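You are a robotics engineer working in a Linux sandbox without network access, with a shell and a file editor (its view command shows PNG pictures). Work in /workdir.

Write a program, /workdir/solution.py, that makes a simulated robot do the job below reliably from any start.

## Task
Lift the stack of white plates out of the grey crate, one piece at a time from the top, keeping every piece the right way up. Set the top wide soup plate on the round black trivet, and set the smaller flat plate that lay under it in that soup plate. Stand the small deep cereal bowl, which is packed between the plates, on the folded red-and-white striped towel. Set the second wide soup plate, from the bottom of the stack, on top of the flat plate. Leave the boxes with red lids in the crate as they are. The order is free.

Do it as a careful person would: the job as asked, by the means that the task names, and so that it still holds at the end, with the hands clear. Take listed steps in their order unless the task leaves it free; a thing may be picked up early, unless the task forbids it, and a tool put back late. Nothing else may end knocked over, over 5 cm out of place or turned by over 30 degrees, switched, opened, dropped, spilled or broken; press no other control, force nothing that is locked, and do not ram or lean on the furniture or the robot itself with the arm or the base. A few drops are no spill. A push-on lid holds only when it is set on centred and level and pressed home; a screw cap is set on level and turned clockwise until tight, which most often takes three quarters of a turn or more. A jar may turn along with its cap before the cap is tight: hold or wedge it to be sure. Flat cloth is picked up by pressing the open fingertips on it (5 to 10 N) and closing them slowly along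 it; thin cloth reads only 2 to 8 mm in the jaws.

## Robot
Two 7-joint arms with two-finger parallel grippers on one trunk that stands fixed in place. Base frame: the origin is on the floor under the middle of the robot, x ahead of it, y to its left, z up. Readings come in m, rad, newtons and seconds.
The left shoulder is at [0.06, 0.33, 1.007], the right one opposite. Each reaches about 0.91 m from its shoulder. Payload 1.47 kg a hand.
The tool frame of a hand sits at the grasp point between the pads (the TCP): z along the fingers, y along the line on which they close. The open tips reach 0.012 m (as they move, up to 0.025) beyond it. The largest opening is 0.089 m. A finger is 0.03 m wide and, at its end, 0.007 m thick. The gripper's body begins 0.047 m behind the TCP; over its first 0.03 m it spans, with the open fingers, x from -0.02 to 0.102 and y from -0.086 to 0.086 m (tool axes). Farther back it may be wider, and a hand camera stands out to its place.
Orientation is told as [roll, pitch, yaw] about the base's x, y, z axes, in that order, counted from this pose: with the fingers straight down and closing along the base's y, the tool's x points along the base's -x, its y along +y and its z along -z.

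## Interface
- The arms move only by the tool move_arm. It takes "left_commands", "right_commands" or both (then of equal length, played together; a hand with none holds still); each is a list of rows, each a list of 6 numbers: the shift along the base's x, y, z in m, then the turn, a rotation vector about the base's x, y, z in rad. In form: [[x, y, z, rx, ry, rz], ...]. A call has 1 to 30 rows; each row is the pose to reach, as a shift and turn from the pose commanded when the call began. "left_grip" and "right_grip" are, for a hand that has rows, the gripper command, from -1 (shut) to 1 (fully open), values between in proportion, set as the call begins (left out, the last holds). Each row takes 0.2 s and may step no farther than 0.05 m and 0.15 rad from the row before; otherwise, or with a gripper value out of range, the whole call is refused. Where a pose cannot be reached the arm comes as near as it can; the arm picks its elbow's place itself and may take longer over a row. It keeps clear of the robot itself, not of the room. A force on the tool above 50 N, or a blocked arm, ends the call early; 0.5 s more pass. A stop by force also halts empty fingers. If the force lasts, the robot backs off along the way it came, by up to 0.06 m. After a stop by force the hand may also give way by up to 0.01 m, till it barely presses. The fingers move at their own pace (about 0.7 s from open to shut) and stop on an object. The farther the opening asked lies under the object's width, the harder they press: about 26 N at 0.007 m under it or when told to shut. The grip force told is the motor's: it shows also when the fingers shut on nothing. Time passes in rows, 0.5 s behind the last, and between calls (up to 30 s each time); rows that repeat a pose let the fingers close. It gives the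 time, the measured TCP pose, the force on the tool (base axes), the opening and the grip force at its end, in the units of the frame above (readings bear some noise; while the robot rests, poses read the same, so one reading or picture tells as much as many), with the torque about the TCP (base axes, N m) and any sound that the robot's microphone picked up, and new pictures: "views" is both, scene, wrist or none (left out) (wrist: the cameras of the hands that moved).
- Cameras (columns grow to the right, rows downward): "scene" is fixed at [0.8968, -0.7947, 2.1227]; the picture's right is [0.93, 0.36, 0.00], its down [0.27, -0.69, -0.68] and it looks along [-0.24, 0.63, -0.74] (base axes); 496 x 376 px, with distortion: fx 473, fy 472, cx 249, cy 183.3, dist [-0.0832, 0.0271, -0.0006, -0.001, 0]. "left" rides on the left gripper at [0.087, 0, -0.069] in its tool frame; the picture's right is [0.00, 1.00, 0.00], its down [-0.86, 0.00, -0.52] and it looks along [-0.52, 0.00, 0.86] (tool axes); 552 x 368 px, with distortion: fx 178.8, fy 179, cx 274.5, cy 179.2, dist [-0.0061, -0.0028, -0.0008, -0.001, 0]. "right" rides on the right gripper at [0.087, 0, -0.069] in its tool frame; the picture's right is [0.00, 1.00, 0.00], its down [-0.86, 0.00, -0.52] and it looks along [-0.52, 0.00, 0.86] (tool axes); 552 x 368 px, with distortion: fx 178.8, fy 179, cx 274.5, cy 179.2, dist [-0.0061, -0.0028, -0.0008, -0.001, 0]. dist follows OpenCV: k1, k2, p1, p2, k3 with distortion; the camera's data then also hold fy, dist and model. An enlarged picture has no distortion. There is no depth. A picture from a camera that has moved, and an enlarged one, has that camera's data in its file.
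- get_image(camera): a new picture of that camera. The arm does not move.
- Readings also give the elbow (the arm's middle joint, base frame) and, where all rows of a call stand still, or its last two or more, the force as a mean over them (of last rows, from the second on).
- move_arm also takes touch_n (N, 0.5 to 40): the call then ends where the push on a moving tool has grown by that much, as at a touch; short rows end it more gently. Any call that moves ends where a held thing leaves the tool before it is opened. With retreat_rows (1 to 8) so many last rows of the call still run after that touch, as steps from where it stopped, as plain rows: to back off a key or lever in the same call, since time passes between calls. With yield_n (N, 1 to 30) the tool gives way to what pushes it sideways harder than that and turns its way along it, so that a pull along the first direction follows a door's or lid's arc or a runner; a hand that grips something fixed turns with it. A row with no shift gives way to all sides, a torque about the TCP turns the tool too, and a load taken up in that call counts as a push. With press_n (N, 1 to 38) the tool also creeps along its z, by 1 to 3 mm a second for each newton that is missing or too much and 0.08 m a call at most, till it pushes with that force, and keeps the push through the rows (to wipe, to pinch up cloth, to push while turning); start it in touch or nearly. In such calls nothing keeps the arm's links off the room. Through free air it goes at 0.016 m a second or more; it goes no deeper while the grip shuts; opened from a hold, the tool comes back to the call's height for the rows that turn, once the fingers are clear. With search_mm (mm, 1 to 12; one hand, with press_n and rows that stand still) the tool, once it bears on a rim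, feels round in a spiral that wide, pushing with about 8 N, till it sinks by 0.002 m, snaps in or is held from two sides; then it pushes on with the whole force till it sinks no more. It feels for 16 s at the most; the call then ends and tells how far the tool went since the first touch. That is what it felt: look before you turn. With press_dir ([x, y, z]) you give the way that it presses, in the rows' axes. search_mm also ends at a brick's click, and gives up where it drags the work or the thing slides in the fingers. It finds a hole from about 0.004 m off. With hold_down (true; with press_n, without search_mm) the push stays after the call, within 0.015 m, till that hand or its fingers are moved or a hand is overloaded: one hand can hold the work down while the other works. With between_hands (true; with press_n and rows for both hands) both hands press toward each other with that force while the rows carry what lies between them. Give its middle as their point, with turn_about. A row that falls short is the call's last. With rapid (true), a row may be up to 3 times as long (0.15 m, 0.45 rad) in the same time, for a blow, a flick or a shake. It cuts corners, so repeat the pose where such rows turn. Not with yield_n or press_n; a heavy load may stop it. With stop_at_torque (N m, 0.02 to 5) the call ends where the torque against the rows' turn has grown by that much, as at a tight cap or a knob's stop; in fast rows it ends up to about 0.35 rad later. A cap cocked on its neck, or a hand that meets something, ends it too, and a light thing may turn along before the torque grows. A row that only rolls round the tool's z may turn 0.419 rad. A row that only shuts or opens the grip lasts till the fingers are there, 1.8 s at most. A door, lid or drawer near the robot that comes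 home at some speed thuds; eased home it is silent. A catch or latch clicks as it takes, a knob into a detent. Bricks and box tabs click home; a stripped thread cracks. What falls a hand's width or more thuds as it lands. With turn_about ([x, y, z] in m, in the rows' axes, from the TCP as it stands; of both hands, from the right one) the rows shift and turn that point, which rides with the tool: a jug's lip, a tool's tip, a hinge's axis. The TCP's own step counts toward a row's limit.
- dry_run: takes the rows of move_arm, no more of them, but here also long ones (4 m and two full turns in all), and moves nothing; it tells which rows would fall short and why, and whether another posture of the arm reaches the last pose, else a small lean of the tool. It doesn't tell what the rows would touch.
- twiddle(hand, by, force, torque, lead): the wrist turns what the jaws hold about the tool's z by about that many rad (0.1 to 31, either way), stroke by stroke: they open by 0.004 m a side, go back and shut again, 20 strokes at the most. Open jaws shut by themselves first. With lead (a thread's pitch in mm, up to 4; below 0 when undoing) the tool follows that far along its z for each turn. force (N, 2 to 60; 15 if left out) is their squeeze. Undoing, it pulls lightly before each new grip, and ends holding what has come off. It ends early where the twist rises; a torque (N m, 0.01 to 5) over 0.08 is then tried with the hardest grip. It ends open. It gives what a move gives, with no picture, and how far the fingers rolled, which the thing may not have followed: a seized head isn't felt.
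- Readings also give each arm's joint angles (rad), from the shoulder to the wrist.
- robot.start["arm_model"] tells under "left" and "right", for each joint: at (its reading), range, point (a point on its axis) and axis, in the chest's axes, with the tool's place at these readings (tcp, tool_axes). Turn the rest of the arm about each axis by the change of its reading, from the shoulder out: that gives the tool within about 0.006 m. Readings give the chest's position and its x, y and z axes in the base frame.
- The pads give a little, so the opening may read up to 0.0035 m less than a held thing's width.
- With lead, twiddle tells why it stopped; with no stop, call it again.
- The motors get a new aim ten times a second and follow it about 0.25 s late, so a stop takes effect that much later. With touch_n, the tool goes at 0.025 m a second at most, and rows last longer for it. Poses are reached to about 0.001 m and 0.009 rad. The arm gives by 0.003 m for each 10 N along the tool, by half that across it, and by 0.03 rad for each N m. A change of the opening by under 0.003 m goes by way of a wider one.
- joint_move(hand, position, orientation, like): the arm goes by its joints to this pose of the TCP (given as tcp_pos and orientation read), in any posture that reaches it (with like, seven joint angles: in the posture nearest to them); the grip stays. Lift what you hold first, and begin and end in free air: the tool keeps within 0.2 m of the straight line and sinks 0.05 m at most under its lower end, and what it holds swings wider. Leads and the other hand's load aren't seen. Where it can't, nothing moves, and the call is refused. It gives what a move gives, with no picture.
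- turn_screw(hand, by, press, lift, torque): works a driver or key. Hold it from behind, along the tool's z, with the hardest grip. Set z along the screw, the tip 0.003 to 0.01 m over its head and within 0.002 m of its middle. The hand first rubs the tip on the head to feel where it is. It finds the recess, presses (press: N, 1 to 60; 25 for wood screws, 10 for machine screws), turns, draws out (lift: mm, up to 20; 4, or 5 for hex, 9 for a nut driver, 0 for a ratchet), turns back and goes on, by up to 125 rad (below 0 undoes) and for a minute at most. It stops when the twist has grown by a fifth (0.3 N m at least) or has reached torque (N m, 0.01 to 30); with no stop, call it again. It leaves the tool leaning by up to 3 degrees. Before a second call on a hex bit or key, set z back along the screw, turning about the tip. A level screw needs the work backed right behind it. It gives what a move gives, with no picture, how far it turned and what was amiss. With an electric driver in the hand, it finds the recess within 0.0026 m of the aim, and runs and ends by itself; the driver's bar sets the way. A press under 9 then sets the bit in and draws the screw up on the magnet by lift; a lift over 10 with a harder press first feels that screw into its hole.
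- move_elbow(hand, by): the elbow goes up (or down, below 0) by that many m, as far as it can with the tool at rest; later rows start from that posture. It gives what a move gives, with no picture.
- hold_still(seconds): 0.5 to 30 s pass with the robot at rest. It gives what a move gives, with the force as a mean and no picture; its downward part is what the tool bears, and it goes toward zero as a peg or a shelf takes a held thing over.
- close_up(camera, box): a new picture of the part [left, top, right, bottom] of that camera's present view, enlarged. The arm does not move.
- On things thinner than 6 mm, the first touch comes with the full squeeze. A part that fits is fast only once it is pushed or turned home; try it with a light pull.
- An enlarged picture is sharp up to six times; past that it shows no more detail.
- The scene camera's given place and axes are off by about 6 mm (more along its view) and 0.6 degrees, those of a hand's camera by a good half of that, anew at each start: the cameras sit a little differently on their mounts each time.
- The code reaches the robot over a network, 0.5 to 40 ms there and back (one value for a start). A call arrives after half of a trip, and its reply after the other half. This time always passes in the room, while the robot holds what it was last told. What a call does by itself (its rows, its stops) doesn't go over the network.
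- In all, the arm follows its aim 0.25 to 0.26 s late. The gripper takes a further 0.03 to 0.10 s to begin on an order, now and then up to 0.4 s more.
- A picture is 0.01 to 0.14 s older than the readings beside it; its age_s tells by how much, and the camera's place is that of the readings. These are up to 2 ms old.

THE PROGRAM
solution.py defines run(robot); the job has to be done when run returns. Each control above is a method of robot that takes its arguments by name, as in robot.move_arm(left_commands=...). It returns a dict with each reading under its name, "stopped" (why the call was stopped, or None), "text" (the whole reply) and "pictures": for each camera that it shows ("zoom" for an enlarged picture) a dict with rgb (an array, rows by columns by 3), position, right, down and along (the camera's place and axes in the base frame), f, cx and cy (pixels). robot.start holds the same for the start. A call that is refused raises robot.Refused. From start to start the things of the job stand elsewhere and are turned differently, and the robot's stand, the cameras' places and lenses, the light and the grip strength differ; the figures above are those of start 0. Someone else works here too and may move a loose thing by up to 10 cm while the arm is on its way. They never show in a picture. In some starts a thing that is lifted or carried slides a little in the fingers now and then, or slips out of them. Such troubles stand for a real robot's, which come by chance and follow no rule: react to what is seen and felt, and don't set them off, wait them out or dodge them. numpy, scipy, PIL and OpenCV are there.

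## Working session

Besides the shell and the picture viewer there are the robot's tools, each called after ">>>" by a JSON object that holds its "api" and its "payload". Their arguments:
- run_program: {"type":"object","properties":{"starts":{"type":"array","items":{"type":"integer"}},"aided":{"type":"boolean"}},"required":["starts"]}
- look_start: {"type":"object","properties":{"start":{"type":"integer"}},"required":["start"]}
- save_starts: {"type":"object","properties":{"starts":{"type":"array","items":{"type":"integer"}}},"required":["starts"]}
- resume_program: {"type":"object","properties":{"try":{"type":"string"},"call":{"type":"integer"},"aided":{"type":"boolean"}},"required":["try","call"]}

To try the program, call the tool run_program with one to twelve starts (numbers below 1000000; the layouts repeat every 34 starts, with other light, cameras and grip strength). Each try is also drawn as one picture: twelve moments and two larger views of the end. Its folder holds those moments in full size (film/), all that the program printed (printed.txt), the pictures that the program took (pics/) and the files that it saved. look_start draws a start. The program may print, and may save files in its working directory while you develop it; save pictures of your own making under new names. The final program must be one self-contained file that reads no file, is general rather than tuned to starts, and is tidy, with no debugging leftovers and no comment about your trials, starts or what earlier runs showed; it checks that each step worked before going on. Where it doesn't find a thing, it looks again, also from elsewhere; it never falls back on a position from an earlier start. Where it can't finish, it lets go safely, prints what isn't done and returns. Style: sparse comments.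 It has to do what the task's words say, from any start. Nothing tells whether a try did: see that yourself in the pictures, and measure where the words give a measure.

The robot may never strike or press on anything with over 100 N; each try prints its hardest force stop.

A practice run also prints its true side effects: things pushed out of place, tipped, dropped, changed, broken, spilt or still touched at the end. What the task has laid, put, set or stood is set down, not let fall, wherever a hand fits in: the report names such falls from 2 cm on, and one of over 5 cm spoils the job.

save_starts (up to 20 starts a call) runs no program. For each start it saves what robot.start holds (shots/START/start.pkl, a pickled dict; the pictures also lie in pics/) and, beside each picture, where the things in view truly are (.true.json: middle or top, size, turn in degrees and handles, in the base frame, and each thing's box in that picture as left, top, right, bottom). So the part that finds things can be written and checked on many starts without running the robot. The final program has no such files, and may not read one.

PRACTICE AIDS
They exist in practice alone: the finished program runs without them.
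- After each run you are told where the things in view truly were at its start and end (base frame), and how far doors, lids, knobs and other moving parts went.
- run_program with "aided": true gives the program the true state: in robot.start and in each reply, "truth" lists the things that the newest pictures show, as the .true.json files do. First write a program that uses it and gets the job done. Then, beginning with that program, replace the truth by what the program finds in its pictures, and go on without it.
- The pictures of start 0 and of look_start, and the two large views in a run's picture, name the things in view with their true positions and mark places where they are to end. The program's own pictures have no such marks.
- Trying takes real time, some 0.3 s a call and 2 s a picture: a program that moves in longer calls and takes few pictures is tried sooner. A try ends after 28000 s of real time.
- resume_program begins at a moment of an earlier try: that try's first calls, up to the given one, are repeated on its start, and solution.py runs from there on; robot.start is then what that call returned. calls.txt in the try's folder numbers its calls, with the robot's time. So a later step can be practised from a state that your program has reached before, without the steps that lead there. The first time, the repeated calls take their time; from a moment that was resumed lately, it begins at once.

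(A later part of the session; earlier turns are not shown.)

View /workdir/view/m.png

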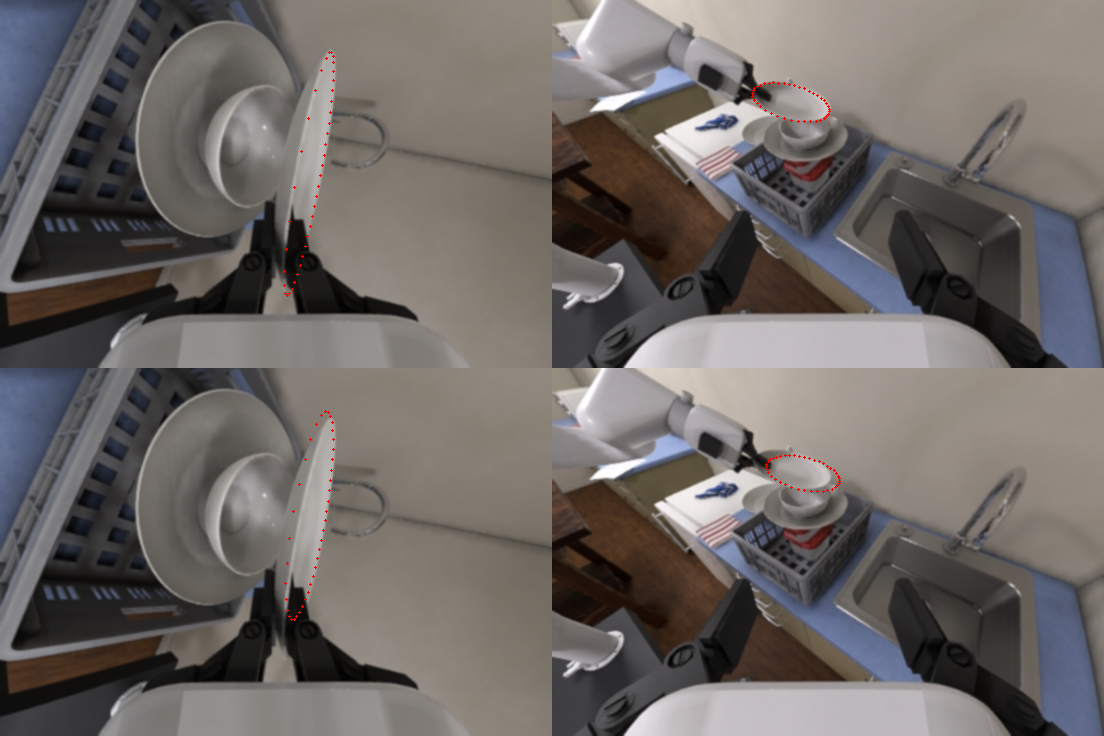

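```bash
cd /workdir; wc -l job.py; cat solution.py; sed -n 1,330p job.py
```

```text
1025 job.py
import sys; sys.path.insert(0,'/workdir')
from wrap import run
"""Unpack the crate: plates onto the trivet with the left hand, the bowl onto the towel with the right."""
from contextlib import suppress
from dataclasses import dataclass, field
from itertools import product

import cv2
import numpy as np
from scipy.spatial.transform import Rotation

rad = np.radians
UP = np.array([0.0, 0.0, 1.0])
LEVEL = np.array([1.0, 1.0, 0.0])
FINGERS_DOWN = np.diag([-1.0, 1.0, -1.0])

COUNTER = 0.91
MAT_TOP = COUNTER + 0.018
CRATE_SIZE = (0.40, 0.30)
CRATE_TOP = COUNTER + 0.17
TRIVET_RADIUS = 0.09
WORK_AREA = np.array([0.8, 0.05, COUNTER])

OPEN = 0.0888
TIP = 0.0247
REACH = 0.625


class Retry(Exception):
    """A step went wrong, but can be begun again."""


class GiveUp(Exception):
    """The job cannot be finished."""


# ---------------------------------------------------------------- geometry

def unit(v):
    return v / np.maximum(np.linalg.norm(v, axis=-1, keepdims=True), 1e-12)


def turn(vector):
    return Rotation.from_rotvec(vector).as_matrix()


def heading(angle):
    return np.array([np.cos(angle), np.sin(angle), 0.0])


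def apart(a, b):
    return np.linalg.norm((a - b) * LEVEL)


@dataclass
class Pose:
    at: np.ndarray
    axes: np.ndarray = field(default_factory=lambda: np.eye(3))

    def __matmul__(self, other):
        return Pose(self.place(other.at), self.axes @ other.axes)

    def __add__(self, shift):
        return Pose(self.at + shift, self.axes)

    def inverse(self):
        return Pose(-self.at @ self.axes, self.axes.T)

    def place(self, points):
        return self.at + np.asarray(points) @ self.axes.T

    def way_to(self, other):
        return np.r_[other.at - self.at, Rotation.from_matrix(other.axes @ self.axes.T).as_rotvec()]

    def distance(self, other):
        way = self.way_to(other)
        return max(np.linalg.norm(way[:3]), np.linalg.norm(way[3:]) / 8)

    @property
    def z(self):
        return self.axes[:, 2]

    @property
    def tilt(self):
        return np.arccos(min(self.z[2], 1.0))


def wall_axes(azimuth, slope):
    """Down along a wall that falls toward the middle, and its normal on the inner side."""
    out = heading(azimuth)
    return -np.cos(slope) * out - np.sin(slope) * UP, -np.sin(slope) * out + np.cos(slope) * UP


def tool_axes(y, z):
    return np.column_stack([np.cross(y, z), y, z])


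def lookout(camera, bearing, down):
    """Hand pose that puts its camera there, looking that way (degrees)."""
    z, _ = wall_axes(rad(bearing + 180), rad(down - 31))
    axes = tool_axes(heading(rad(bearing - 90)), z)
    return Pose(np.array(camera) - axes @ (0.087, 0, -0.069), axes)


@dataclass
class Block:
    """An obstacle on the counter: a box with rounded upright edges, its pose at the top."""
    pose: Pose
    radius: float
    half: tuple = (0.0, 0.0)

    def clearance(self, centres, radii):
        local = self.pose.inverse().place(centres)
        side = np.abs(local[:, :2]) - self.half
        side = np.linalg.norm(np.maximum(side, 0), axis=1) + np.minimum(side.max(1), 0) - self.radius
        outside = np.hypot(np.maximum(side, 0), np.maximum(local[:, 2], 0))
        return (outside + np.minimum(np.maximum(side, local[:, 2]), 0) - radii).min()


# ---------------------------------------------------------------- vision

def sample(image, uv):
    rows = uv.reshape(-1, uv.shape[-2], 2).astype(np.float32)
    found = cv2.remap(image, rows, None, cv2.INTER_LINEAR, borderMode=cv2.BORDER_REPLICATE)
    return found.reshape(uv.shape[:-1] + image.shape[2:])


class View:
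    """A picture with its camera."""

    def __init__(self, picture):
        axes = np.column_stack([picture['right'], picture['down'], picture['along']])
        self.pose = Pose(np.array(picture['position'], float), axes)
        self.focal = np.array([picture['f'], picture.get('fy', picture['f'])], float)
        self.centre = np.array([picture['cx'], picture['cy']], float)
        self.dist = picture.get('dist', (0, 0, 0, 0, 0))
        self.rgb = cv2.GaussianBlur(picture['rgb'].astype(np.float32), (0, 0), 0.8)
        grey = self.rgb.mean(2)
        self.light = np.log(grey + 0.3 * grey.mean())
        self.slope = np.dstack([cv2.Scharr(self.light, -1, 1, 0), cv2.Scharr(self.light, -1, 0, 1)]) / 32
        self.free = np.pad(np.ones(np.subtract(grey.shape, 6), np.uint8), 3)

    def project(self, points):
        local = (points - self.pose.at) @ self.pose.axes
        x, y = np.moveaxis(np.clip(local[..., :2] / np.maximum(local[..., 2:], 1e-3), -2, 2), -1, 0)
        k1, k2, p1, p2, k3 = self.dist
        r2 = x * x + y * y
        k = 1 + r2 * (k1 + r2 * (k2 + r2 * k3))
        return self.centre + self.focal * np.stack([x * k + 2 * p1 * x * y + p2 * (r2 + 2 * x * x),
                                                    y * k + p1 * (r2 + 2 * y * y) + 2 * p2 * x * y], -1)

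    def hide(self, points):
        """Leave out what lies behind the convex hull of these points."""
        hull = cv2.convexHull(np.round(self.project(points)).astype(np.int32))
        cv2.fillConvexPoly(self.free, hull, 0)
        cv2.polylines(self.free, [hull], True, 0, 4)

    def trace(self, outline, pose):
        """Pixels of an outline, the directions to its darker side, and pixels per metre."""
        points = pose.place(outline.points)
        uv = self.project(points)
        along = unit(self.project(pose.place(outline.points + 1e-4 * outline.tangents)) - uv)
        side = np.sign((self.pose.at - pose.at) @ pose.z) if outline.flat else 1
        out = side * along[:, ::-1] * (-1, 1)
        scale = self.focal[0] / np.maximum((points - self.pose.at) @ self.pose.z, 0.02)
        return uv + out * scale[:, None] * outline.bead, out, np.median(scale)

    def edges(self, uv, out, reach):
        """For each pixel: how far along out the picture darkens, and how far to trust that (0 to 1)."""
        steps = np.arange(-reach, reach + 0.1, 0.5)
        line = uv[:, None] + steps[:, None] * out[:, None]
        slope = sample(self.slope, line)
        fall = -(slope * out[:, None]).sum(-1)
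        fall[(fall < 0.9 * np.linalg.norm(slope, axis=-1)) | (sample(self.free, line) == 0)] = 0
        inner = fall[:, 1:-1]
        peak = (inner >= fall[:, :-2]) & (inner > fall[:, 2:])
        best = 1 + np.argmax(peak * np.sqrt(inner) * (1 - 0.6 * (steps[1:-1] / reach) ** 2), 1)
        rows = np.arange(len(uv))
        a, b, c = (fall[rows, best + k] for k in (-1, 0, 1))
        offset = steps[best] + 0.25 * np.clip((a - c) / np.minimum(a - 2 * b + c, -1e-9), -1, 1)
        return offset, peak[rows, best - 1] * b * b / (b * b + 0.012 ** 2) / (1 + (2.5 * offset / reach) ** 2)

    def share(self, outline, pose, reach=3):
        """How much of the outline's unhidden part shows as an edge."""
        uv, out, _ = self.trace(outline, pose)
        return self.edges(uv, out, reach)[1].sum() / max(sample(self.free, uv).sum(), 0.45 * len(uv))


@dataclass
class Outline:
    """Edge points, brighter on the left of their tangents; bead is the radius of a rounded edge."""
    points: np.ndarray
    tangents: np.ndarray
    bead: float = 0.0
    flat: bool = True


def ring(radius, sign=1, bead=0.0):
    out = np.array([heading(a) for a in np.arange(120) * np.pi / 60])
    return Outline((radius - bead) * out, sign * np.cross(UP, out), bead)


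def straight_edges(ends, flat=True):
    points = [np.linspace(a, b, 20)[2:-2] for a, b in ends]
    return Outline(np.vstack(points), np.vstack([unit(np.gradient(p, axis=0)) for p in points]), flat=flat)


def crate_outline():
    ends = []
    for inset, order in ((0.0, 1), (0.01, -1)):
        corners = np.array([[1, 1, 0], [-1, 1, 0], [-1, -1, 0], [1, -1, 0]])[::order]
        corners = corners * np.r_[np.divide(CRATE_SIZE, 2) - inset, 0]
        ends += zip(corners, np.roll(corners, -1, 0))
    return straight_edges(ends)


def finger_outline():
    """Silhouette edges of the open fingers, in the tool frame."""
    one = np.array([[(-12.5, 0.3, 12), (12.5, 0.3, 12)], [(-15.2, 0.3, -23), (-15.2, 0.3, 10)],
                    [(15.3, 7.2, 10.5), (15.3, 7.2, -4.5)], [(15.3, 3.2, 10.9), (15.3, 6.5, 10.9)]])
    one = one / 1000 + (0, OPEN / 2, 0)
    return straight_edges([*one, *(one * (1, -1, 1))[:, ::-1]], flat=False)


def plane(centre, span, z, step):
    ticks = np.arange(-round(span / step), round(span / step) + 1) * step
    x, y = np.meshgrid(centre[0] + ticks, centre[1] + ticks)
    return np.dstack([x, y, np.full_like(x, z)])


def search(views, outline, centre, span, heights, yaw=0.0, count=3, step=0.003):
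    """The level poses within span of centre where the outline matches best, as (score, pose)."""
    axes = turn(yaw * UP)
    points, inward = outline.points @ axes.T, np.cross(UP, outline.tangents @ axes.T)
    half = int(abs(points).max() / step) + 2
    kernel = np.zeros((2 * half + 1, 2 * half + 1, 2), np.float32)
    np.add.at(kernel, tuple(np.round(points[:, 1::-1] / step).astype(int).T + half), inward[:, :2] / len(points))
    places, scores = [], []
    for z in heights:
        grid = plane(centre, span + half * step, z, step)
        total = 0
        for view in views:
            uv = view.project(grid)
            top = sample(view.light, uv)
            slope = np.dstack([cv2.Sobel(top, -1, 1, 0), cv2.Sobel(top, -1, 0, 1)]) / 8
            slope *= (sample(view.free, uv) / (np.linalg.norm(slope, axis=2) + 0.015))[..., None]
            match = sum(cv2.filter2D(slope[..., k], -1, kernel[..., k]) for k in (0, 1))
            total = total + (match + cv2.dilate(match, np.ones((3, 3)))) / (2 * len(views))
        places.append(grid[half:-half, half:-half])
        scores.append(total[half:-half, half:-half])
    places, scores = np.reshape(places, (-1, 3)), np.ravel(scores)
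    found = []
    for _ in range(count):
        best = scores.argmax()
        found.append((scores[best], Pose(places[best], axes)))
        scores[np.linalg.norm(places - places[best], axis=1) < 0.03] = -1
    return found


LOOSE = (0.02, 0.02, 0.02, 0.08, 0.08, 0.001)
LYING = (0.02, 0.02, 0.001, 0.001, 0.001, 0.05)


def fit(views, outline, pose, spread=LOOSE, first=0.008):
    """Snap an outline onto the edges near it; spread tells how freely it may shift and turn."""
    def moved(x):
        return Pose(pose.at + x[:3], turn(x[3:]) @ pose.axes)

    x = np.zeros(6)
    for reach in np.geomspace(first, 0.001, 7):
        normal = np.diag(np.power(spread, -2.0))
        pull = -normal @ x
        for view in views:
            uv, out, scale = view.trace(outline, moved(x))
            offset, trust = view.edges(uv, out, np.ceil(max(3, reach * scale)))
            moves = np.array([((view.trace(outline, moved(x + 1e-5 * k))[0] - uv) * out).sum(1) / 1e-5
                              for k in np.eye(6)])
            normal += (moves * trust) @ moves.T
            pull += (moves * trust) @ offset
        x += np.linalg.solve(normal, pull)
    return moved(x)


def share(views, outline, pose, reach=3):
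    return np.mean([view.share(outline, pose, reach) for view in views])


def best_fit(views, outline, seeds, least, plausible=None, **options):
    """The plausible fit that the views bear out best, or None if under least."""
    fits = list(filter(plausible, (fit(views, outline, seed, **options) for seed in seeds)))
    shares = [share(views, outline, pose) for pose in fits]
    return fits[np.argmax(shares)] if fits and max(shares) >= least else None


def find_rim(views, outline, centre, span, heights, taken=None):
    """The best rim near centre, at about these heights, and not at the place that is taken; or None."""
    def plausible(pose):
        if taken and apart(pose.at, taken.at) < 0.17 and pose.at[2] < CRATE_TOP:
            return False
        return (min(heights) - 0.012 < pose.at[2] < max(heights) + 0.012 and pose.tilt < 0.5
                and max(view.share(outline, pose) for view in views) > 0.6)

    places = [pose.at for _, pose in search(views, outline, centre, span, heights, count=5)]
    for tilt in (0.0, 0.2):
        leans = [turn(tilt * heading(a)) for a in np.arange(6 if tilt else 1) * np.pi / 3]
        seeds = [Pose(at, lean) for at in places for lean in leans]
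        rim = best_fit(views, outline, seeds, 0.55, plausible, first=0.02 if tilt else 0.008)
        if rim:
            return rim
    return None


def find_round(view, outline, centre, span, height):
    """A round thing that lies level with its edge at this height, or None."""
    seeds = [pose for _, pose in search([view], outline, centre, span, [height])]
    seeds += [seeds[0] + 0.01 * heading(a) for a in np.arange(6) * np.pi / 3]
    return best_fit([view], outline, seeds, 0.55, spread=LYING, first=0.005)


def counter_end(view, centre):
    """How far to the left of centre the counter ends, if that is near."""
    ys = np.arange(0.04, 0.13, 0.002)
    strips = centre * LEVEL + [[(x, y, COUNTER) for y in ys] for x in (-0.13, -0.11, -0.09, 0.11, 0.13)]
    edge = np.median(abs(np.gradient(sample(view.light, view.project(strips)), axis=1)), 0) > 0.03
    return ys[edge.argmax()] if edge.any() else np.inf


def find_crate(views, centre):
    outline = crate_outline()
    found = [search(views, outline, centre, 0.1, [CRATE_TOP], yaw, 1)[0] for yaw in rad(np.arange(-90, 90, 3))]
    return best_fit(views, outline, [max(found, key=lambda f: f[0])[1]], 0.3, spread=LYING)
```

```bash
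cd /workdir; sed -n 330,700p job.py
```

```text
def find_towel(view, centre, span, least=0.45):
    """The middle of the patch of thin red stripes on white, or None."""
    step = 0.003
    grid = plane(centre, span + 0.1, MAT_TOP, step)
    uv = view.project(grid)
    red, green, blue = np.moveaxis(sample(view.rgb, uv) + 5, -1, 0)
    free = sample(view.free, uv)
    stripes = cv2.morphologyEx(np.log(red / green), cv2.MORPH_TOPHAT, np.ones((9, 9))) > 0.17
    stripes &= (red > 1.2 * blue) & (cv2.dilate(green, np.ones((9, 9))) > 1.3 * green)
    patch = cv2.morphologyEx(stripes * free, cv2.MORPH_CLOSE, np.ones((15, 15)))
    disc = cv2.getStructuringElement(cv2.MORPH_ELLIPSE, (55, 55)).astype(np.float32)
    score = cv2.filter2D(free * (1.5 * patch - 0.5), -1, disc / disc.sum())
    if score.max() < least:
        return None
    return Pose(grid[score > score.max() - 0.01].mean(0))


def find_bottle(view):
    """The green bottle as an obstacle, from where its foot meets the counter; None if there is none."""
    red, green, blue = np.moveaxis(view.rgb, -1, 0)
    mask = (green > 1.3 * np.maximum(red, blue) + 4) * view.free
    grid = plane(WORK_AREA, 0.7, COUNTER + 0.013, 0.003)
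    count, labels, stats, _ = cv2.connectedComponentsWithStats(sample(mask, view.project(grid)))
    areas = stats[1:, cv2.CC_STAT_AREA]
    if count < 2 or areas.max() < 300:
        return None
    away = unit((grid[labels == 1 + areas.argmax()].mean(0) - view.pose.at) * LEVEL)
    points = grid[np.isin(labels, 1 + np.flatnonzero(areas > 60))] - view.pose.at * LEVEL
    depth = (points @ away)[abs(points @ np.cross(UP, away)) < 0.02].min()
    return Block(Pose(view.pose.at * LEVEL + (depth + 0.028) * away + (COUNTER + 0.225) * UP), 0.032)


# ---------------------------------------------------------------- the crockery

@dataclass
class Ware:
    radius: float
    height: float    # of the rim over the foot
    foot: float      # radius
    slope: float     # of the wall under the rim
    lip: float       # from the rim to the middle of that wall, along its normal
    thickness: float
    opening: float   # of the jaws on the way in
    under: float     # room left under the wall on the way in
    bite: float      # how far the fingertips should go past the rim
    least_bite: float
    rise: float      # that takes it clear of the stack

    def __post_init__(self):
        self.outline = ring(self.radius, bead=0.0015)

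    def grip(self, azimuth, skew, bite):
        """Hand pose that pinches the wall, in the frame of the rim."""
        down, normal = wall_axes(azimuth, self.slope)
        z = np.cos(skew) * down - np.sin(skew) * np.cross(UP, heading(azimuth))
        axes = tool_axes(normal, z)
        if skew and axes[2, 0] < 0:
            axes = tool_axes(-normal, z)
        edge = (self.radius - 0.0015) * heading(azimuth) + self.lip * normal
        return Pose(edge + (bite - 0.014) * down - (TIP - 0.014) * z, axes)

    def body(self, rim):
        return rim.place(np.vstack([self.outline.points * 1.03, ring(self.foot).points - self.height * UP]))


SOUP = Ware(0.128, 0.046, 0.052, rad(35.5), 0.0017, 0.004, 0.022, 0.0035, 0.041, 0.032, 0.050)
FLAT = Ware(0.100, 0.019, 0.060, rad(23.0), -0.001, 0.004, 0.022, 0.006, 0.040, 0.026, 0.042)
BOWL = Ware(0.075, 0.066, 0.035, rad(76.0), 0.0007, 0.013, 0.034, 0.0105, 0.032, 0.022, 0.078)


@dataclass
class Piece:
    name: str
    ware: Ware
    rim: Pose = None
    support: Pose = None    # trivet, towel, or the rim of the soup plate on the trivet
    placed: bool = False    # set down by the hand
    done: bool = False      # and seen to sit right

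    def block(self):
        return Block(Pose(self.rim.at), self.ware.radius)


# ---------------------------------------------------------------- the arms

# Spheres round the hand in the tool frame: x, y, z, radius.
HAND = np.array([[0, .018, -.03, .02], [0, -.018, -.03, .02], [0, .047, -.055, .022], [0, -.047, -.055, .022],
                 [0, .02, -.095, .042], [0, -.02, -.095, .042], [0, 0, -.14, .045], [0, 0, -.19, .05],
                 [0, 0, -.25, .06], [.087, 0, -.078, .03]])


class Arm:
    def __init__(self, robot, side, lookouts, folded, ready, stretched):
        """folded and stretched are the arm's postures at its lookouts and at its ready pose."""
        self.robot, self.side = robot, side
        self.lookouts, self.folded, self.ready, self.stretched = lookouts, folded, ready, stretched
        start = robot.start
        self.shoulder = start['chest position'] + np.dot(start['arm_model'][side]['point'][0], start['chest axes'])
        self.camera_fix = Pose(np.zeros(3))
        self.holding = self.at_work = False
        self.read(start)

    def read(self, reply):
        axes = Rotation.from_euler('xyz', reply[f'{self.side}_orientation']).as_matrix() @ FINGERS_DOWN
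        self.pose = Pose(np.array(reply[f'{self.side}_tcp_pos'], float), axes)
        self.width = reply[f'{self.side}_gripper_width']
        self.joints = np.array(reply[f'{self.side}_joint angles'])

    def send(self, rows, width=None, touch=None):
        options = {f'{self.side}_commands': np.asarray(rows, float).tolist()}
        if width is not None:
            options[f'{self.side}_grip'] = float(np.clip(2 * width / OPEN - 1, -1, 1))
        if touch:
            options['touch_n'] = touch
        reply = self.robot.move_arm(**options)
        self.read(reply)
        if self.holding and self.width < 0.0015:
            self.holding = False
            raise Retry('it slipped out of the fingers')
        return reply

    def move(self, goal, step=0.04, swing=0.12, width=None, touch=None, slack=0.005):
        """Go straight to goal, or to within slack of it. With touch, tells whether something was felt."""
        while True:
            way, before = self.pose.way_to(goal), self.pose.distance(goal)
            count = int(max(np.linalg.norm(way[:3]) / step, np.linalg.norm(way[3:]) / swing)) + 1
            reply = self.send(np.outer(np.arange(1, count + 1)[:30] / count, way), width, touch)
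            if reply['stopped']:
                if touch:
                    return True
                raise Retry(f'the {self.side} arm was stopped: {reply["stopped"]}')
            left = self.pose.distance(goal)
            if left < slack:
                return False
            if left > before - 0.002:
                raise Retry(f'the {self.side} arm falls short')

    def swing(self, goal, posture):
        """Go by the joints, so as to end in a known posture."""
        angles = Rotation.from_matrix(goal.axes @ FINGERS_DOWN).as_euler('xyz')
        try:
            self.read(self.robot.joint_move(hand=self.side, position=goal.at.tolist(),
                                            orientation=angles.tolist(), like=posture))
        except self.robot.Refused:
            self.move(goal, slack=0.08)

    def grip(self, width, rows=1):
        self.send(np.zeros((rows, 6)), width)

    def look(self, box=None):
        if box is None:
            view = View(self.robot.get_image(camera=self.side)['pictures'][self.side])
        else:
            view = View(self.robot.close_up(camera=self.side, box=box)['pictures']['zoom'])
        view.pose = self.pose @ self.camera_fix @ self.pose.inverse() @ view.pose
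        return view

    def see(self, box=None):
        """A picture with the hand itself left out."""
        view, w = self.look(box), self.width / 2
        tip = TIP - 0.0125 * (self.width / OPEN) ** 3
        pad = [(x, y, z) for x in (-.015, .015) for y, z in ((w, tip), (w + .007, tip), (w, -.03), (w + .016, -.025))]
        link = [(x, y, z) for x in (-.015, .015) for y, z in ((w, -.02), (w + .02, -.02), (.008, -.06), (.07, -.055))]
        palm = [(.031, y, z) for y, z in ((.04, -.047), (-.04, -.047), (.06, -.07), (-.06, -.07))]
        for part in (pad, link, np.multiply(pad, (1, -1, 1)), np.multiply(link, (1, -1, 1)), palm):
            view.hide(self.pose.place(part))
        return view

    def see_close(self, centre, span):
        """An enlarged picture of the counter round centre."""
        view = self.look()
        uv = view.project(centre + ring(span).points)
        low = np.clip(uv.min(0), 0, np.subtract(view.free.shape[::-1], 100))
        high = np.clip(uv.max(0), low + 100, view.free.shape[::-1])
        return self.see(np.r_[low, high].astype(int).tolist())

    def unroll(self):
        model = self.robot.start['arm_model'][self.side]
        axis = np.dot(model['axis'][6], self.robot.start['chest axes'])
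        self.move(Pose(self.pose.at, turn(-model['at'][6] * axis) @ self.pose.axes), swing=0.14, width=OPEN)

    def calibrate(self):
        """Find how the camera truly sits, from the open fingers seen against the wall."""
        outline = finger_outline()
        for bearing, down in ((0, -4), (15, -12), (-15, 4)):
            self.move(lookout(self.lookouts[0].at + (-0.1, 0, 0.15), bearing, down))
            views = [self.look([166, 170, 386, 316])]
            seeds = [self.pose + self.pose.axes @ (x, 0, z) for x in (-.005, 0, .005) for z in (-.006, 0, .006)]
            seen = best_fit(views, outline, seeds, 0.75, spread=[0.004] * 3 + [0.005] * 3, first=0.006)
            if seen:
                self.camera_fix = seen.inverse() @ self.pose
                return
        print(f'The {self.side} camera could not be checked against the fingers.')

    def rise(self, height):
        if self.pose.at[2] < height:
            self.move(self.within_reach(self.pose + (height - self.pose.at[2]) * UP), slack=0.04)

    def advance(self):
        self.at_work = True
        for _ in range(3):
            self.swing(self.ready, self.stretched)
            if abs(self.joints - self.stretched).max() < 1.0:
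                break

    def withdraw(self, index=0):
        """Rise clear of the counter and go to a lookout."""
        if self.at_work:
            self.rise(self.ready.at[2] - 0.04)
            self.move(self.ready, slack=0.06)
            self.at_work = False
        if self.pose.distance(self.lookouts[index]) > 0.01:
            self.swing(self.lookouts[index], self.folded)
        if self.width < OPEN - 0.003:
            self.grip(OPEN)

    def wrist(self, pose):
        way = pose.at - 0.247 * pose.z - self.shoulder
        return way - 0.076 * unit(way - (way @ pose.z) * pose.z)

    def overreach(self, pose):
        return max(0.0, np.linalg.norm(self.wrist(pose)) - REACH)

    def within_reach(self, pose):
        inward = unit((self.shoulder - pose.at) * LEVEL)
        for _ in range(30):
            if not self.overreach(pose):
                break
            pose = pose + 0.005 * inward
        return pose

    def clearance(self, pose, blocks):
        """Least distance from hand and forearm to the blocks."""
        wrist = self.wrist(pose)
        length, along = min(np.linalg.norm(wrist), 0.648), unit(wrist)
        upper = (length ** 2 + 0.298 ** 2 - 0.351 ** 2) / (2 * length)
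        elbow = upper * along + np.sqrt(max(0.298 ** 2 - upper ** 2, 0)) * unit(UP - along[2] * along)
        centres = np.vstack([pose.place(HAND[:, :3]), self.shoulder + np.linspace(wrist, elbow, 5)[:3]])
        radii = np.r_[HAND[:, 3], [0.06] * 3]
        return min(block.clearance(centres, radii) for block in blocks)

    def best_side(self, rim, grip_at, blocks, rise, preferred):
        """The azimuth on a rim that is reached best, and what speaks against it."""
        def cost(azimuth):
            pose = rim @ grip_at(azimuth)
            return (10 * self.overreach(pose + rise * UP) + 10 * max(0, 0.025 - self.clearance(pose, blocks))
                    + 0.05 * abs(azimuth - facing - preferred))

        facing = np.arctan2(*(self.shoulder - rim.at)[1::-1])
        return min((cost(a), a) for a in facing + rad(np.arange(-100, 101, 4)))[::-1]


# ---------------------------------------------------------------- the job

@dataclass
class Hold:
    """How a piece sits in the fingers."""
    arm: Arm
    ware: Ware
    azimuth: float
    skew: float
    bite: float
    width: float = 0.0
    droop: float = 0.0        # of its lowest point
    drift: tuple = (0, 0, 0)  # of its foot
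    insist: bool = False      # go on even if it slides

    def grip(self, azimuth):
        return self.ware.grip(azimuth, self.skew, self.bite)

    def approach(self, back):
        """The pose of the open hand, that far back from the grip, in the frame of the rim."""
        down, normal = wall_axes(self.azimuth, self.ware.slope)
        lift = (self.ware.opening - self.ware.thickness) / 2 - self.ware.under
        return self.grip(self.azimuth) + (lift * normal - back * down)

    def firm(self):
        return self.bite > self.ware.least_bite and self.droop < 0.015 and self.arm.width < self.width + 0.004


class Job:
    def __init__(self, robot):
        self.refused = robot.Refused
        self.left = Arm(robot, 'left',
                        [lookout((0.42, 0.25, 1.42), -20, 50), lookout((0.31, 0.58, 1.43), -25, 56),
                         lookout((0.52, 0.36, 1.45), -25, 58), lookout((0.45, 0.10, 1.48), 0, 55)],
                        [0.4, -0.9, -0.15, 2.4, 0.0, 0.4, -0.1],
                        Pose(np.array([0.74, 0.2, 1.3]), tool_axes(*wall_axes(rad(160), rad(33))[::-1])),
                        [0.15, 0.25, 0.0, 1.3, 0.25, 0.7, 1.3])
        self.right = Arm(robot, 'right',
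                         [lookout((0.40, -0.40, 1.45), 35, 48), lookout((0.50, -0.45, 1.48), 40, 52)],
                         [0.6, -1.0, -0.55, 2.2, 0.2, 0.8, -0.7],
                         lookout((0.70, -0.22, 1.42), 15, 85),
                         [0.15, 0.25, 0.0, 1.0, 0.1, 1.3, -0.1])
        self.top = Piece('the top soup plate', SOUP)
        self.flat = Piece('the flat plate', FLAT)
        self.bowl = Piece('the cereal bowl', BOWL)
        self.bottom = Piece('the second soup plate', SOUP)
        self.pieces = [self.top, self.flat, self.bowl, self.bottom]
        self.stack = self.crate = self.bottle = None
        self.inboard = 0.0

    # ------------------------------------------------------------ finding

    def lookouts(self):
        """Pairs of pictures from the two hands, each pair from another side."""
        for left, right in ((0, 0), (2, 1), (3, 0), (1, 1)):
            self.right.withdraw(right)
            self.left.withdraw(left)
            yield self.left.see(), self.right.see()

    def survey(self):
        heights = np.arange(CRATE_TOP, CRATE_TOP + 0.2, 0.005)
        for views in self.lookouts():
            found = search(views, SOUP.outline, WORK_AREA, 0.36, heights)
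            rims = [fit(views, SOUP.outline, pose) for _, pose in found]
            rims = sorted((r for r in rims if share(views, SOUP.outline, r) > 0.35), key=lambda r: r.at[2])
            crate = rims and share(views, SOUP.outline, rims[-1]) > 0.5 and find_crate(views, rims[0].at)
            if crate:
                self.top.rim, self.stack = rims[-1], rims[0].at * LEVEL + rims[-1].at[2] * UP
                self.crate = Block(crate, 0.0, np.divide(CRATE_SIZE, 2))
                self.bottle = find_bottle(views[0])
                return
        raise GiveUp('the stack in its crate was not found')

    def follow_crate(self, piece, views):
        """A piece that lies off the stack's place may tell that the crate has been moved."""
        if piece.rim.at[2] > CRATE_TOP and apart(piece.rim.at, self.stack) > 0.03:
            crate = find_crate(views, piece.rim.at)
            if crate and apart(crate.at, self.crate.pose.at) > 0.01:
                self.stack = (crate.at + self.stack - self.crate.pose.at) * LEVEL + self.stack[2] * UP
                self.crate.pose = crate

    def find_piece(self, piece, views):
        """Look for a piece where it was last, then in the stack, then all round beside the crate."""
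        taken = piece is self.bottom and self.open_flat(views[0])
        low = np.arange(-0.065, 0.055, 0.005) + COUNTER + piece.ware.height
        high = np.arange(self.stack[2] - 0.04 if piece is self.top else CRATE_TOP, self.stack[2] + 0.02, 0.005)
        beside = self.stack + (0.05, 0.42, 0.0)
        tries = [(views, self.stack, 0.15, high), (views[:1], beside, 0.3, low), (views[1:], beside, 0.3, low)]
        if piece.rim and piece.rim.at[2] < CRATE_TOP:
            tries.insert(0, (views[:1], piece.rim.at, 0.12, low))
        elif piece.rim:
            tries.insert(0, (views, piece.rim.at, 0.12, piece.rim.at[2] + np.arange(-0.02, 0.021, 0.005)))
        for seen_in, centre, span, heights in tries:
            rim = find_rim(seen_in, piece.ware.outline, centre, span, heights, taken)
            if rim:
                return rim
        return None

    def open_flat(self, view):
        """The rim of the flat plate in its place, as long as no soup plate covers it."""
        rim = find_rim([view], FLAT.outline, self.top.rim.at, 0.12, [self.seat(self.flat).at[2]])
        return rim if rim and view.share(FLAT.outline, rim) > 0.75 else None

    def locate(self, piece):
        """Find a piece and what it goes on, from as many sides as it takes."""
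        rim = support = None
        if self.nested(piece):
            piece.support = self.top.rim
        for views in self.lookouts():
            rim = rim or self.find_piece(piece, views)
            if rim and piece.support and apart(rim.at, piece.support.at) < 0.12:
                support = piece.support
            support = support or self.find_support(piece, views[0])
            if rim and support:
                piece.rim, piece.support = rim, support
                self.follow_crate(piece, views)
                return
```

```bash
cd /workdir; sed -n 700,1060p job.py
```

```text
                return
        if not (rim and piece.support):
            raise GiveUp(f'the place for {piece.name} was not found' if rim else f'{piece.name} was not found')
        piece.rim = rim

    def nested(self, piece):
        return piece is self.flat or piece is self.bottom

    def neighbours(self, piece):
        """What stands round the place of a piece."""
        others = [self.top] if piece is self.bowl else [self.bowl]
        return [self.crate] + [self.bottle] * bool(self.bottle) + [p.block() for p in others if p.done]

    def obstacles(self, piece):
        ground = Block(Pose(min(COUNTER, piece.rim.at[2] - piece.ware.height) * UP), 2.0)
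        return self.neighbours(piece) + [ground]

    def find_support(self, piece, view):
        centre, span = (piece.support.at, 0.13) if piece.support else (WORK_AREA, 0.45)
        if piece is self.top:
            trivet = find_round(view, ring(TRIVET_RADIUS, -1), centre, span, MAT_TOP - 0.002)
            if trivet and not piece.support:
                # A trivet with a foot over the counter's end tips unless it is loaded inboard.
                self.inboard = np.clip(0.078 - counter_end(view, trivet.at), 0.0, 0.014)
            return trivet and trivet + (0.0, -self.inboard, 0.0)
        if piece is self.bowl:
            return find_towel(view, centre, span)
        rim = find_round(view, SOUP.outline, centre, span, MAT_TOP + SOUP.height)
        self.top.rim = rim or self.top.rim
        return rim

    def clear_spot(self, piece, middle, margin):
        """The point nearest to middle where the piece keeps about that margin from its neighbours."""
        def cost(spot):
            room = min(b.clearance(spot[None] * LEVEL, piece.ware.radius) for b in self.neighbours(piece))
            return apart(spot, middle) + 5 * max(0, margin - room)

        return min(plane(middle, 0.018, middle[2], 0.002).reshape(-1, 3), key=cost)

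    def seat(self, piece):
        """Where the rim of the piece is to end."""
        if self.nested(piece):
            return Pose(piece.support.at + (-0.0155 if piece is self.flat else 0.0165) * UP)
        return Pose(self.clear_spot(piece, piece.support.at * LEVEL + (MAT_TOP + piece.ware.height) * UP, 0.006))

    def measure(self, hold):
        """See how far the held piece has slid or sagged; gives its rim."""
        ware, arm = hold.ware, hold.arm
        down, normal = wall_axes(0.0, ware.slope)
        level = arm.pose @ hold.grip(0.0).inverse()
        views = [self.left.see() if arm is self.left else self.left.see_close(level.at, 0.16), self.right.see()]
        seeds = []
        for bite in np.arange(0.009, hold.bite + 0.02, 0.008):
            tips = Pose(ware.radius * heading(0.0) + bite * down)
            pivot = arm.pose @ ware.grip(0.0, hold.skew, bite).inverse() @ tips
            for sag, swivel in product(rad(np.arange(-5, 50, 5)), rad([-12, 0, 12] if hold.skew else [0])):
                seeds.append(pivot @ Pose(np.zeros(3), turn(swivel * normal) @ turn((0, -sag, 0))) @ tips.inverse())
        seeds.sort(key=lambda seed: -share(views, ware.outline, seed, reach=10))
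        rim = best_fit(views, ware.outline, seeds[:5], 0.35, first=0.012)
        if rim:
            pads = arm.pose.place((0, 0, TIP - 0.014)) - rim.at
            edge = (ware.radius - 0.0015) * unit(pads - (pads @ rim.z) * rim.z)
            bite = (pads - edge) @ level.axes @ down + 0.014
            if abs(bite - hold.bite) > 0.004:
                hold.bite = float(np.clip(bite, 0.005, 0.06))
                level = arm.pose @ hold.grip(0.0).inverse()
            hold.droop = max(0.0, ware.body(level)[:, 2].min() - ware.body(rim)[:, 2].min())
            if ware is BOWL:
                hold.drift = (rim.place(-ware.height * UP) - level.place(-ware.height * UP)) * LEVEL
        # A piece that sags also prises the jaws apart.
        hold.droop = max(hold.droop, 4 * (arm.width - hold.width - 0.002))
        return rim or level

    # ------------------------------------------------------------ handling

    def plan_hold(self, piece):
        ware, blocks = piece.ware, self.obstacles(piece)
        arm = self.right if piece is self.bowl else self.left

        def side(rim, skew, rise, preferred):
            return arm.best_side(rim, lambda a: ware.grip(a, skew, ware.bite), blocks, rise, rad(preferred))

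        def bowl_option(skew):
            azimuth, here = side(piece.rim, skew, 0.07, -30)
            return here + side(self.seat(piece), skew, 0.18, -30)[1] + 0.1 * skew, azimuth, skew

        if piece is self.bowl:
            _, azimuth, skew = min(map(bowl_option, rad(np.arange(25, 56, 5))))
        else:
            azimuth, skew = side(piece.rim, 0.0, 0.04, 20 if piece is self.top else -20)[0], 0.0
        pose = piece.rim @ ware.grip(azimuth, skew, ware.bite)
        if arm.clearance(pose, blocks) < -0.01 or arm.overreach(pose) > 0.03:
            raise GiveUp(f'there is no way to grip {piece.name} where it lies')
        return Hold(arm, ware, azimuth, skew, ware.bite)

    def aim(self, piece, hold):
        """Find the rim anew from close by, and how deep a grip there is room for."""
        rim = best_fit([hold.arm.see()], piece.ware.outline, [piece.rim], 0.5, first=0.012)
        if rim is None or np.linalg.norm(rim.at - piece.rim.at) > 0.02:
            raise Retry('it is not where it was')
        piece.rim, hold.bite = rim, piece.ware.bite
        if piece is self.flat:
            hold.bite = np.clip(0.022 + (rim.at - self.stack) @ heading(hold.azimuth), 0.015, FLAT.bite)
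        elif rim.at[2] < MAT_TOP + piece.ware.height - 0.005:
            hold.bite -= 0.008

    def grasp(self, piece, hold):
        arm, ware = hold.arm, hold.ware
        above = piece.rim @ hold.approach(hold.bite + 0.05) + 0.04 * UP
        if above.at[2] < CRATE_TOP + 0.1:
            arm.move(arm.within_reach(above + (CRATE_TOP + 0.15 - above.at[2]) * UP), slack=0.03)
        arm.move(arm.within_reach(above), width=ware.opening, slack=0.02)
        for gap in (0.015, 0.003):
            self.aim(piece, hold)
            arm.move(piece.rim @ hold.approach(hold.bite + gap), step=0.02)
        goal = piece.rim @ hold.approach(0)
        if arm.move(goal, step=0.004, touch=3.5):
            short = np.linalg.norm(goal.at - arm.pose.at)
            if short > 0.012:
                arm.move(piece.rim @ hold.approach(hold.bite + 0.03), step=0.01)
                raise Retry('the fingers met something on the way in')
            hold.bite -= short
        arm.move(piece.rim @ hold.grip(hold.azimuth) + 0.001 * UP, width=ware.thickness + 0.007)
        arm.grip(0.0, rows=3)
        if not 0.002 < arm.width < ware.thickness + 0.0035:
            self.let_go(hold)
            raise Retry('the fingers did not close on the rim')
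        arm.holding, hold.width = True, arm.width

    def draw_out(self, piece, hold):
        """Shift the flat plate on the bowl, so that it juts out far enough for a deep grip."""
        arm = hold.arm
        shift = (FLAT.bite - hold.bite) * heading(hold.azimuth)
        arm.move(arm.pose + 0.008 * UP, step=0.004)
        arm.move(arm.pose + shift, step=0.006)
        arm.move(arm.pose + -0.018 * UP, step=0.002, touch=2)
        self.let_go(hold)
        piece.rim += shift

    def pick(self, piece, hold):
        hold.arm.advance()
        self.grasp(piece, hold)
        for _ in range(2):
            if piece is self.flat and hold.bite < FLAT.bite - 0.007:
                self.draw_out(piece, hold)
                self.grasp(piece, hold)

    def tilted(self, piece, hold, azimuth):
        """The grip with the near edge raised, to leave room for the lower finger over a plate below."""
        tilt = rad(13 if piece is self.flat else 6 if piece is self.bottom else 0)
        lean = (FLAT.radius if piece is self.flat else SOUP.foot) * np.sin(tilt)
        return Pose(lean * UP - hold.drift, turn(tilt * np.cross(heading(azimuth), UP))) @ hold.grip(azimuth)

    def carry_height(self, piece):
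        return max(piece.rim.at[2] + piece.ware.rise, CRATE_TOP + piece.ware.height + 0.04)

    def check(self, hold):
        self.measure(hold)
        if not (hold.firm() or hold.insist):
            raise Retry('it slid in the fingers')

    def lift(self, piece, hold):
        """Lift the piece clear of the stack in two steps, seeing that it stays firm."""
        arm = hold.arm
        high = Pose(piece.rim.at * LEVEL + self.carry_height(piece) * UP)
        for goal, step in ((arm.pose + 0.035 * UP, 0.008), (high @ self.tilted(piece, hold, hold.azimuth), 0.02)):
            arm.move(arm.within_reach(goal), step, slack=0.04)
            self.check(hold)

    def cross_stack(self, piece, hold, goal):
        """Set out for goal in short legs, so that a piece that sags is not dragged over the others."""
        arm, start, way = hold.arm, hold.arm.pose, hold.arm.pose.way_to(goal)
        length = apart(start.at, goal.at)
        for part in np.arange(0.025, min(length, 0.16), 0.03) / length:
            arm.move(Pose(start.at + part * way[:3], turn(part * way[3:]) @ start.axes), step=0.02, slack=0.04)
            if abs(arm.width - hold.width) > 0.002:
                self.check(hold)

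    def carry(self, piece, hold):
        """Bring the piece close over its support, which is looked at anew on the way. Gives the grip's azimuth."""
        arm, blocks = hold.arm, self.obstacles(piece)
        for rise in (self.carry_height(piece) - self.seat(piece).at[2], 0.11, 0.11, 0.11):
            entry = Pose(self.clear_spot(piece, self.seat(piece).at, 0.018))
            azimuth, _ = arm.best_side(entry, lambda a: self.tilted(piece, hold, a), blocks, 0.15, rad(-28))
            goal = arm.within_reach(entry @ self.tilted(piece, hold, azimuth) + (rise + hold.droop) * UP)
            if rise > 0.11:
                self.cross_stack(piece, hold, goal)
            arm.move(goal, step=0.025, slack=0.04)
            view = self.left.see() if arm is self.left else self.left.see_close(entry.at, 0.22)
            view.hide(hold.ware.body(self.measure(hold)))
            seen = self.find_support(piece, view)
            moved = seen and apart(seen.at, piece.support.at) > (0.012 if arm is self.left else 0.02)
            if moved or seen and arm is self.left:
                piece.support = seen
            if rise == 0.11 and not moved:
                break
        arm.move(entry @ self.tilted(piece, hold, azimuth) + (0.025 + 1.6 * hold.droop) * UP, step=0.02, slack=0.015)
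        return azimuth

    def set_down(self, hold, goal):
        arm, clear = hold.arm, 0.018 + 1.6 * hold.droop
        if arm.pose.at[2] > goal.at[2] + clear:
            arm.move(goal + clear * UP, step=0.01, slack=0.01)
        for touch in (2.5, 2.5, 4, 6, 8):
            if not arm.move(goal + -0.022 * UP, step=0.003, touch=touch):
                raise Retry('there is nothing under it')
            if arm.pose.at[2] < goal.at[2] + 0.008:
                return
        if arm.pose.at[2] > goal.at[2] + 0.02 + hold.droop:
            raise Retry('it does not go down')

    def put_back(self, piece, hold):
        """Set a held piece down where it was taken from, or failing that on whatever is under it."""
        arm = hold.arm
        goal = piece.rim @ hold.grip(hold.azimuth)
        try:
            if apart(arm.pose.at, goal.at) > 0.03:
                arm.rise(goal.at[2] + 0.1)
                arm.move(arm.within_reach(goal + 0.11 * UP), step=0.02, slack=0.04)
            self.set_down(hold, goal)
        except (Retry, self.refused):
            with suppress(Retry):
                if arm.holding:
                    arm.move(arm.within_reach(arm.pose + (COUNTER - arm.pose.at[2]) * UP), step=0.005, touch=4)
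        self.let_go(hold)

    def let_go(self, hold):
        arm, ware = hold.arm, hold.ware
        down, normal = np.dot(wall_axes(0.0, ware.slope), (arm.pose @ hold.grip(0.0).inverse()).axes.T)
        arm.holding, width = False, max(arm.width, ware.thickness)
        arm.grip(width + 0.008, rows=2)
        arm.move(arm.pose + 0.003 * normal, width=width + 0.016)
        arm.move(arm.pose + -(hold.bite + 0.02) * down, step=0.01)

    def let_in(self, piece, hold, azimuth):
        """Let a tilted plate down into the one below over the lower finger, and draw that out along the wall."""
        arm, below, out = hold.arm, piece.support, heading(azimuth)

        def finger(point, slope, width, behind=0.0):
            down, normal = wall_axes(azimuth, slope)
            return Pose(point - (TIP - behind) * down + width / 2 * normal, tool_axes(normal, down))

        def over_wall(radius, gap):
            return below.at + radius * out + ((radius - SOUP.radius) * np.tan(SOUP.slope) + gap) * UP

        arm.holding = False
        edge = arm.pose.place((0, -arm.width / 2, TIP - hold.bite))
        arm.move(finger(edge, np.arcsin(-arm.pose.z[2]), 0.012, hold.bite), width=0.012)
        if piece is self.flat:
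            arm.move(finger(edge, np.arcsin(-arm.pose.z[2]), 0.026, hold.bite), width=0.026)
            arm.move(finger(edge, rad(54), 0.026, hold.bite), swing=0.05)
            path = [(0.088, 0.022, 62, 0.026), (0.110, 0.020, 62, 0.026)]
        else:
            path = [(0.112, 0.020, 45, 0.016), (0.132, 0.018, 50, 0.016)]
        for radius, gap, slope, width in path:
            arm.move(finger(over_wall(radius, gap), rad(slope), width), step=0.003, swing=0.05, width=width)
        arm.move(arm.pose + -0.03 * arm.pose.z, step=0.01)

    def level(self, piece, azimuth):
        """The flat plate follows the finger up the wall a little: slide it back with the fingertips."""
        arm, out = self.left, heading(azimuth)
        rim = best_fit([arm.see()], FLAT.outline, [piece.rim], 0.6, first=0.02)
        slide = -0.14 * rim.z @ out if rim else 0.0
        if 0.004 < slide < 0.03:
            brim = Pose(rim.at + 0.085 * out + 0.6 * slide * UP - TIP * arm.pose.z, arm.pose.axes)
            arm.move(brim + 0.016 * UP, width=0.0)
            if arm.move(brim + -0.015 * UP, step=0.003, touch=2):
                arm.move(arm.pose + -slide * (out + 0.75 * UP), step=0.0015, touch=5)
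            arm.move(brim + 0.03 * UP)

    def transfer(self, piece, insist):
        hold = self.plan_hold(piece)
        hold.insist, piece.placed = insist, False
        if piece is self.bowl:
            self.left.withdraw(1)
        try:
            self.pick(piece, hold)
            self.lift(piece, hold)
            azimuth = self.carry(piece, hold)
            self.set_down(hold, self.seat(piece) @ self.tilted(piece, hold, azimuth))
        except (Retry, self.refused):
            if hold.arm.holding:
                self.put_back(piece, hold)
            raise
        piece.rim, piece.placed = self.seat(piece), True
        if self.nested(piece):
            self.let_in(piece, hold, azimuth)
        else:
            self.let_go(hold)
        if piece is self.flat:
            self.level(piece, azimuth)

    def shift(self, piece):
        """Bring one piece to its place and see that it sits right, trying again where a step fails."""
        piece.done = False
        for attempt in range(9):
            try:
                self.locate(piece)
                seated = np.linalg.norm(piece.rim.at - self.seat(piece).at) < 0.03 and piece.rim.tilt < rad(12)
                if seated and (piece.placed or self.nested(piece)):
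                    piece.done = True
                    return
                self.transfer(piece, insist=attempt >= 5)
            except Retry as error:
                print(f'Trying {piece.name} again: {error}.')
        raise GiveUp(f'{piece.name} could not be brought to its place')

    def run(self):
        try:
            for arm in (self.right, self.left):
                arm.unroll()
                arm.move(arm.lookouts[0], slack=0.05)
                arm.calibrate()
            self.survey()
            for piece in self.pieces + [self.bowl]:
                self.shift(piece)
        except (GiveUp, Retry, self.refused) as error:
            print(f'Stopped: {error}. Not in place:', ', '.join(p.name for p in self.pieces if not p.done))
            for arm in (self.right, self.left):
                with suppress(Retry, self.refused):
                    if not arm.holding:
                        arm.withdraw()


def run(robot):
    Job(robot).run()
```

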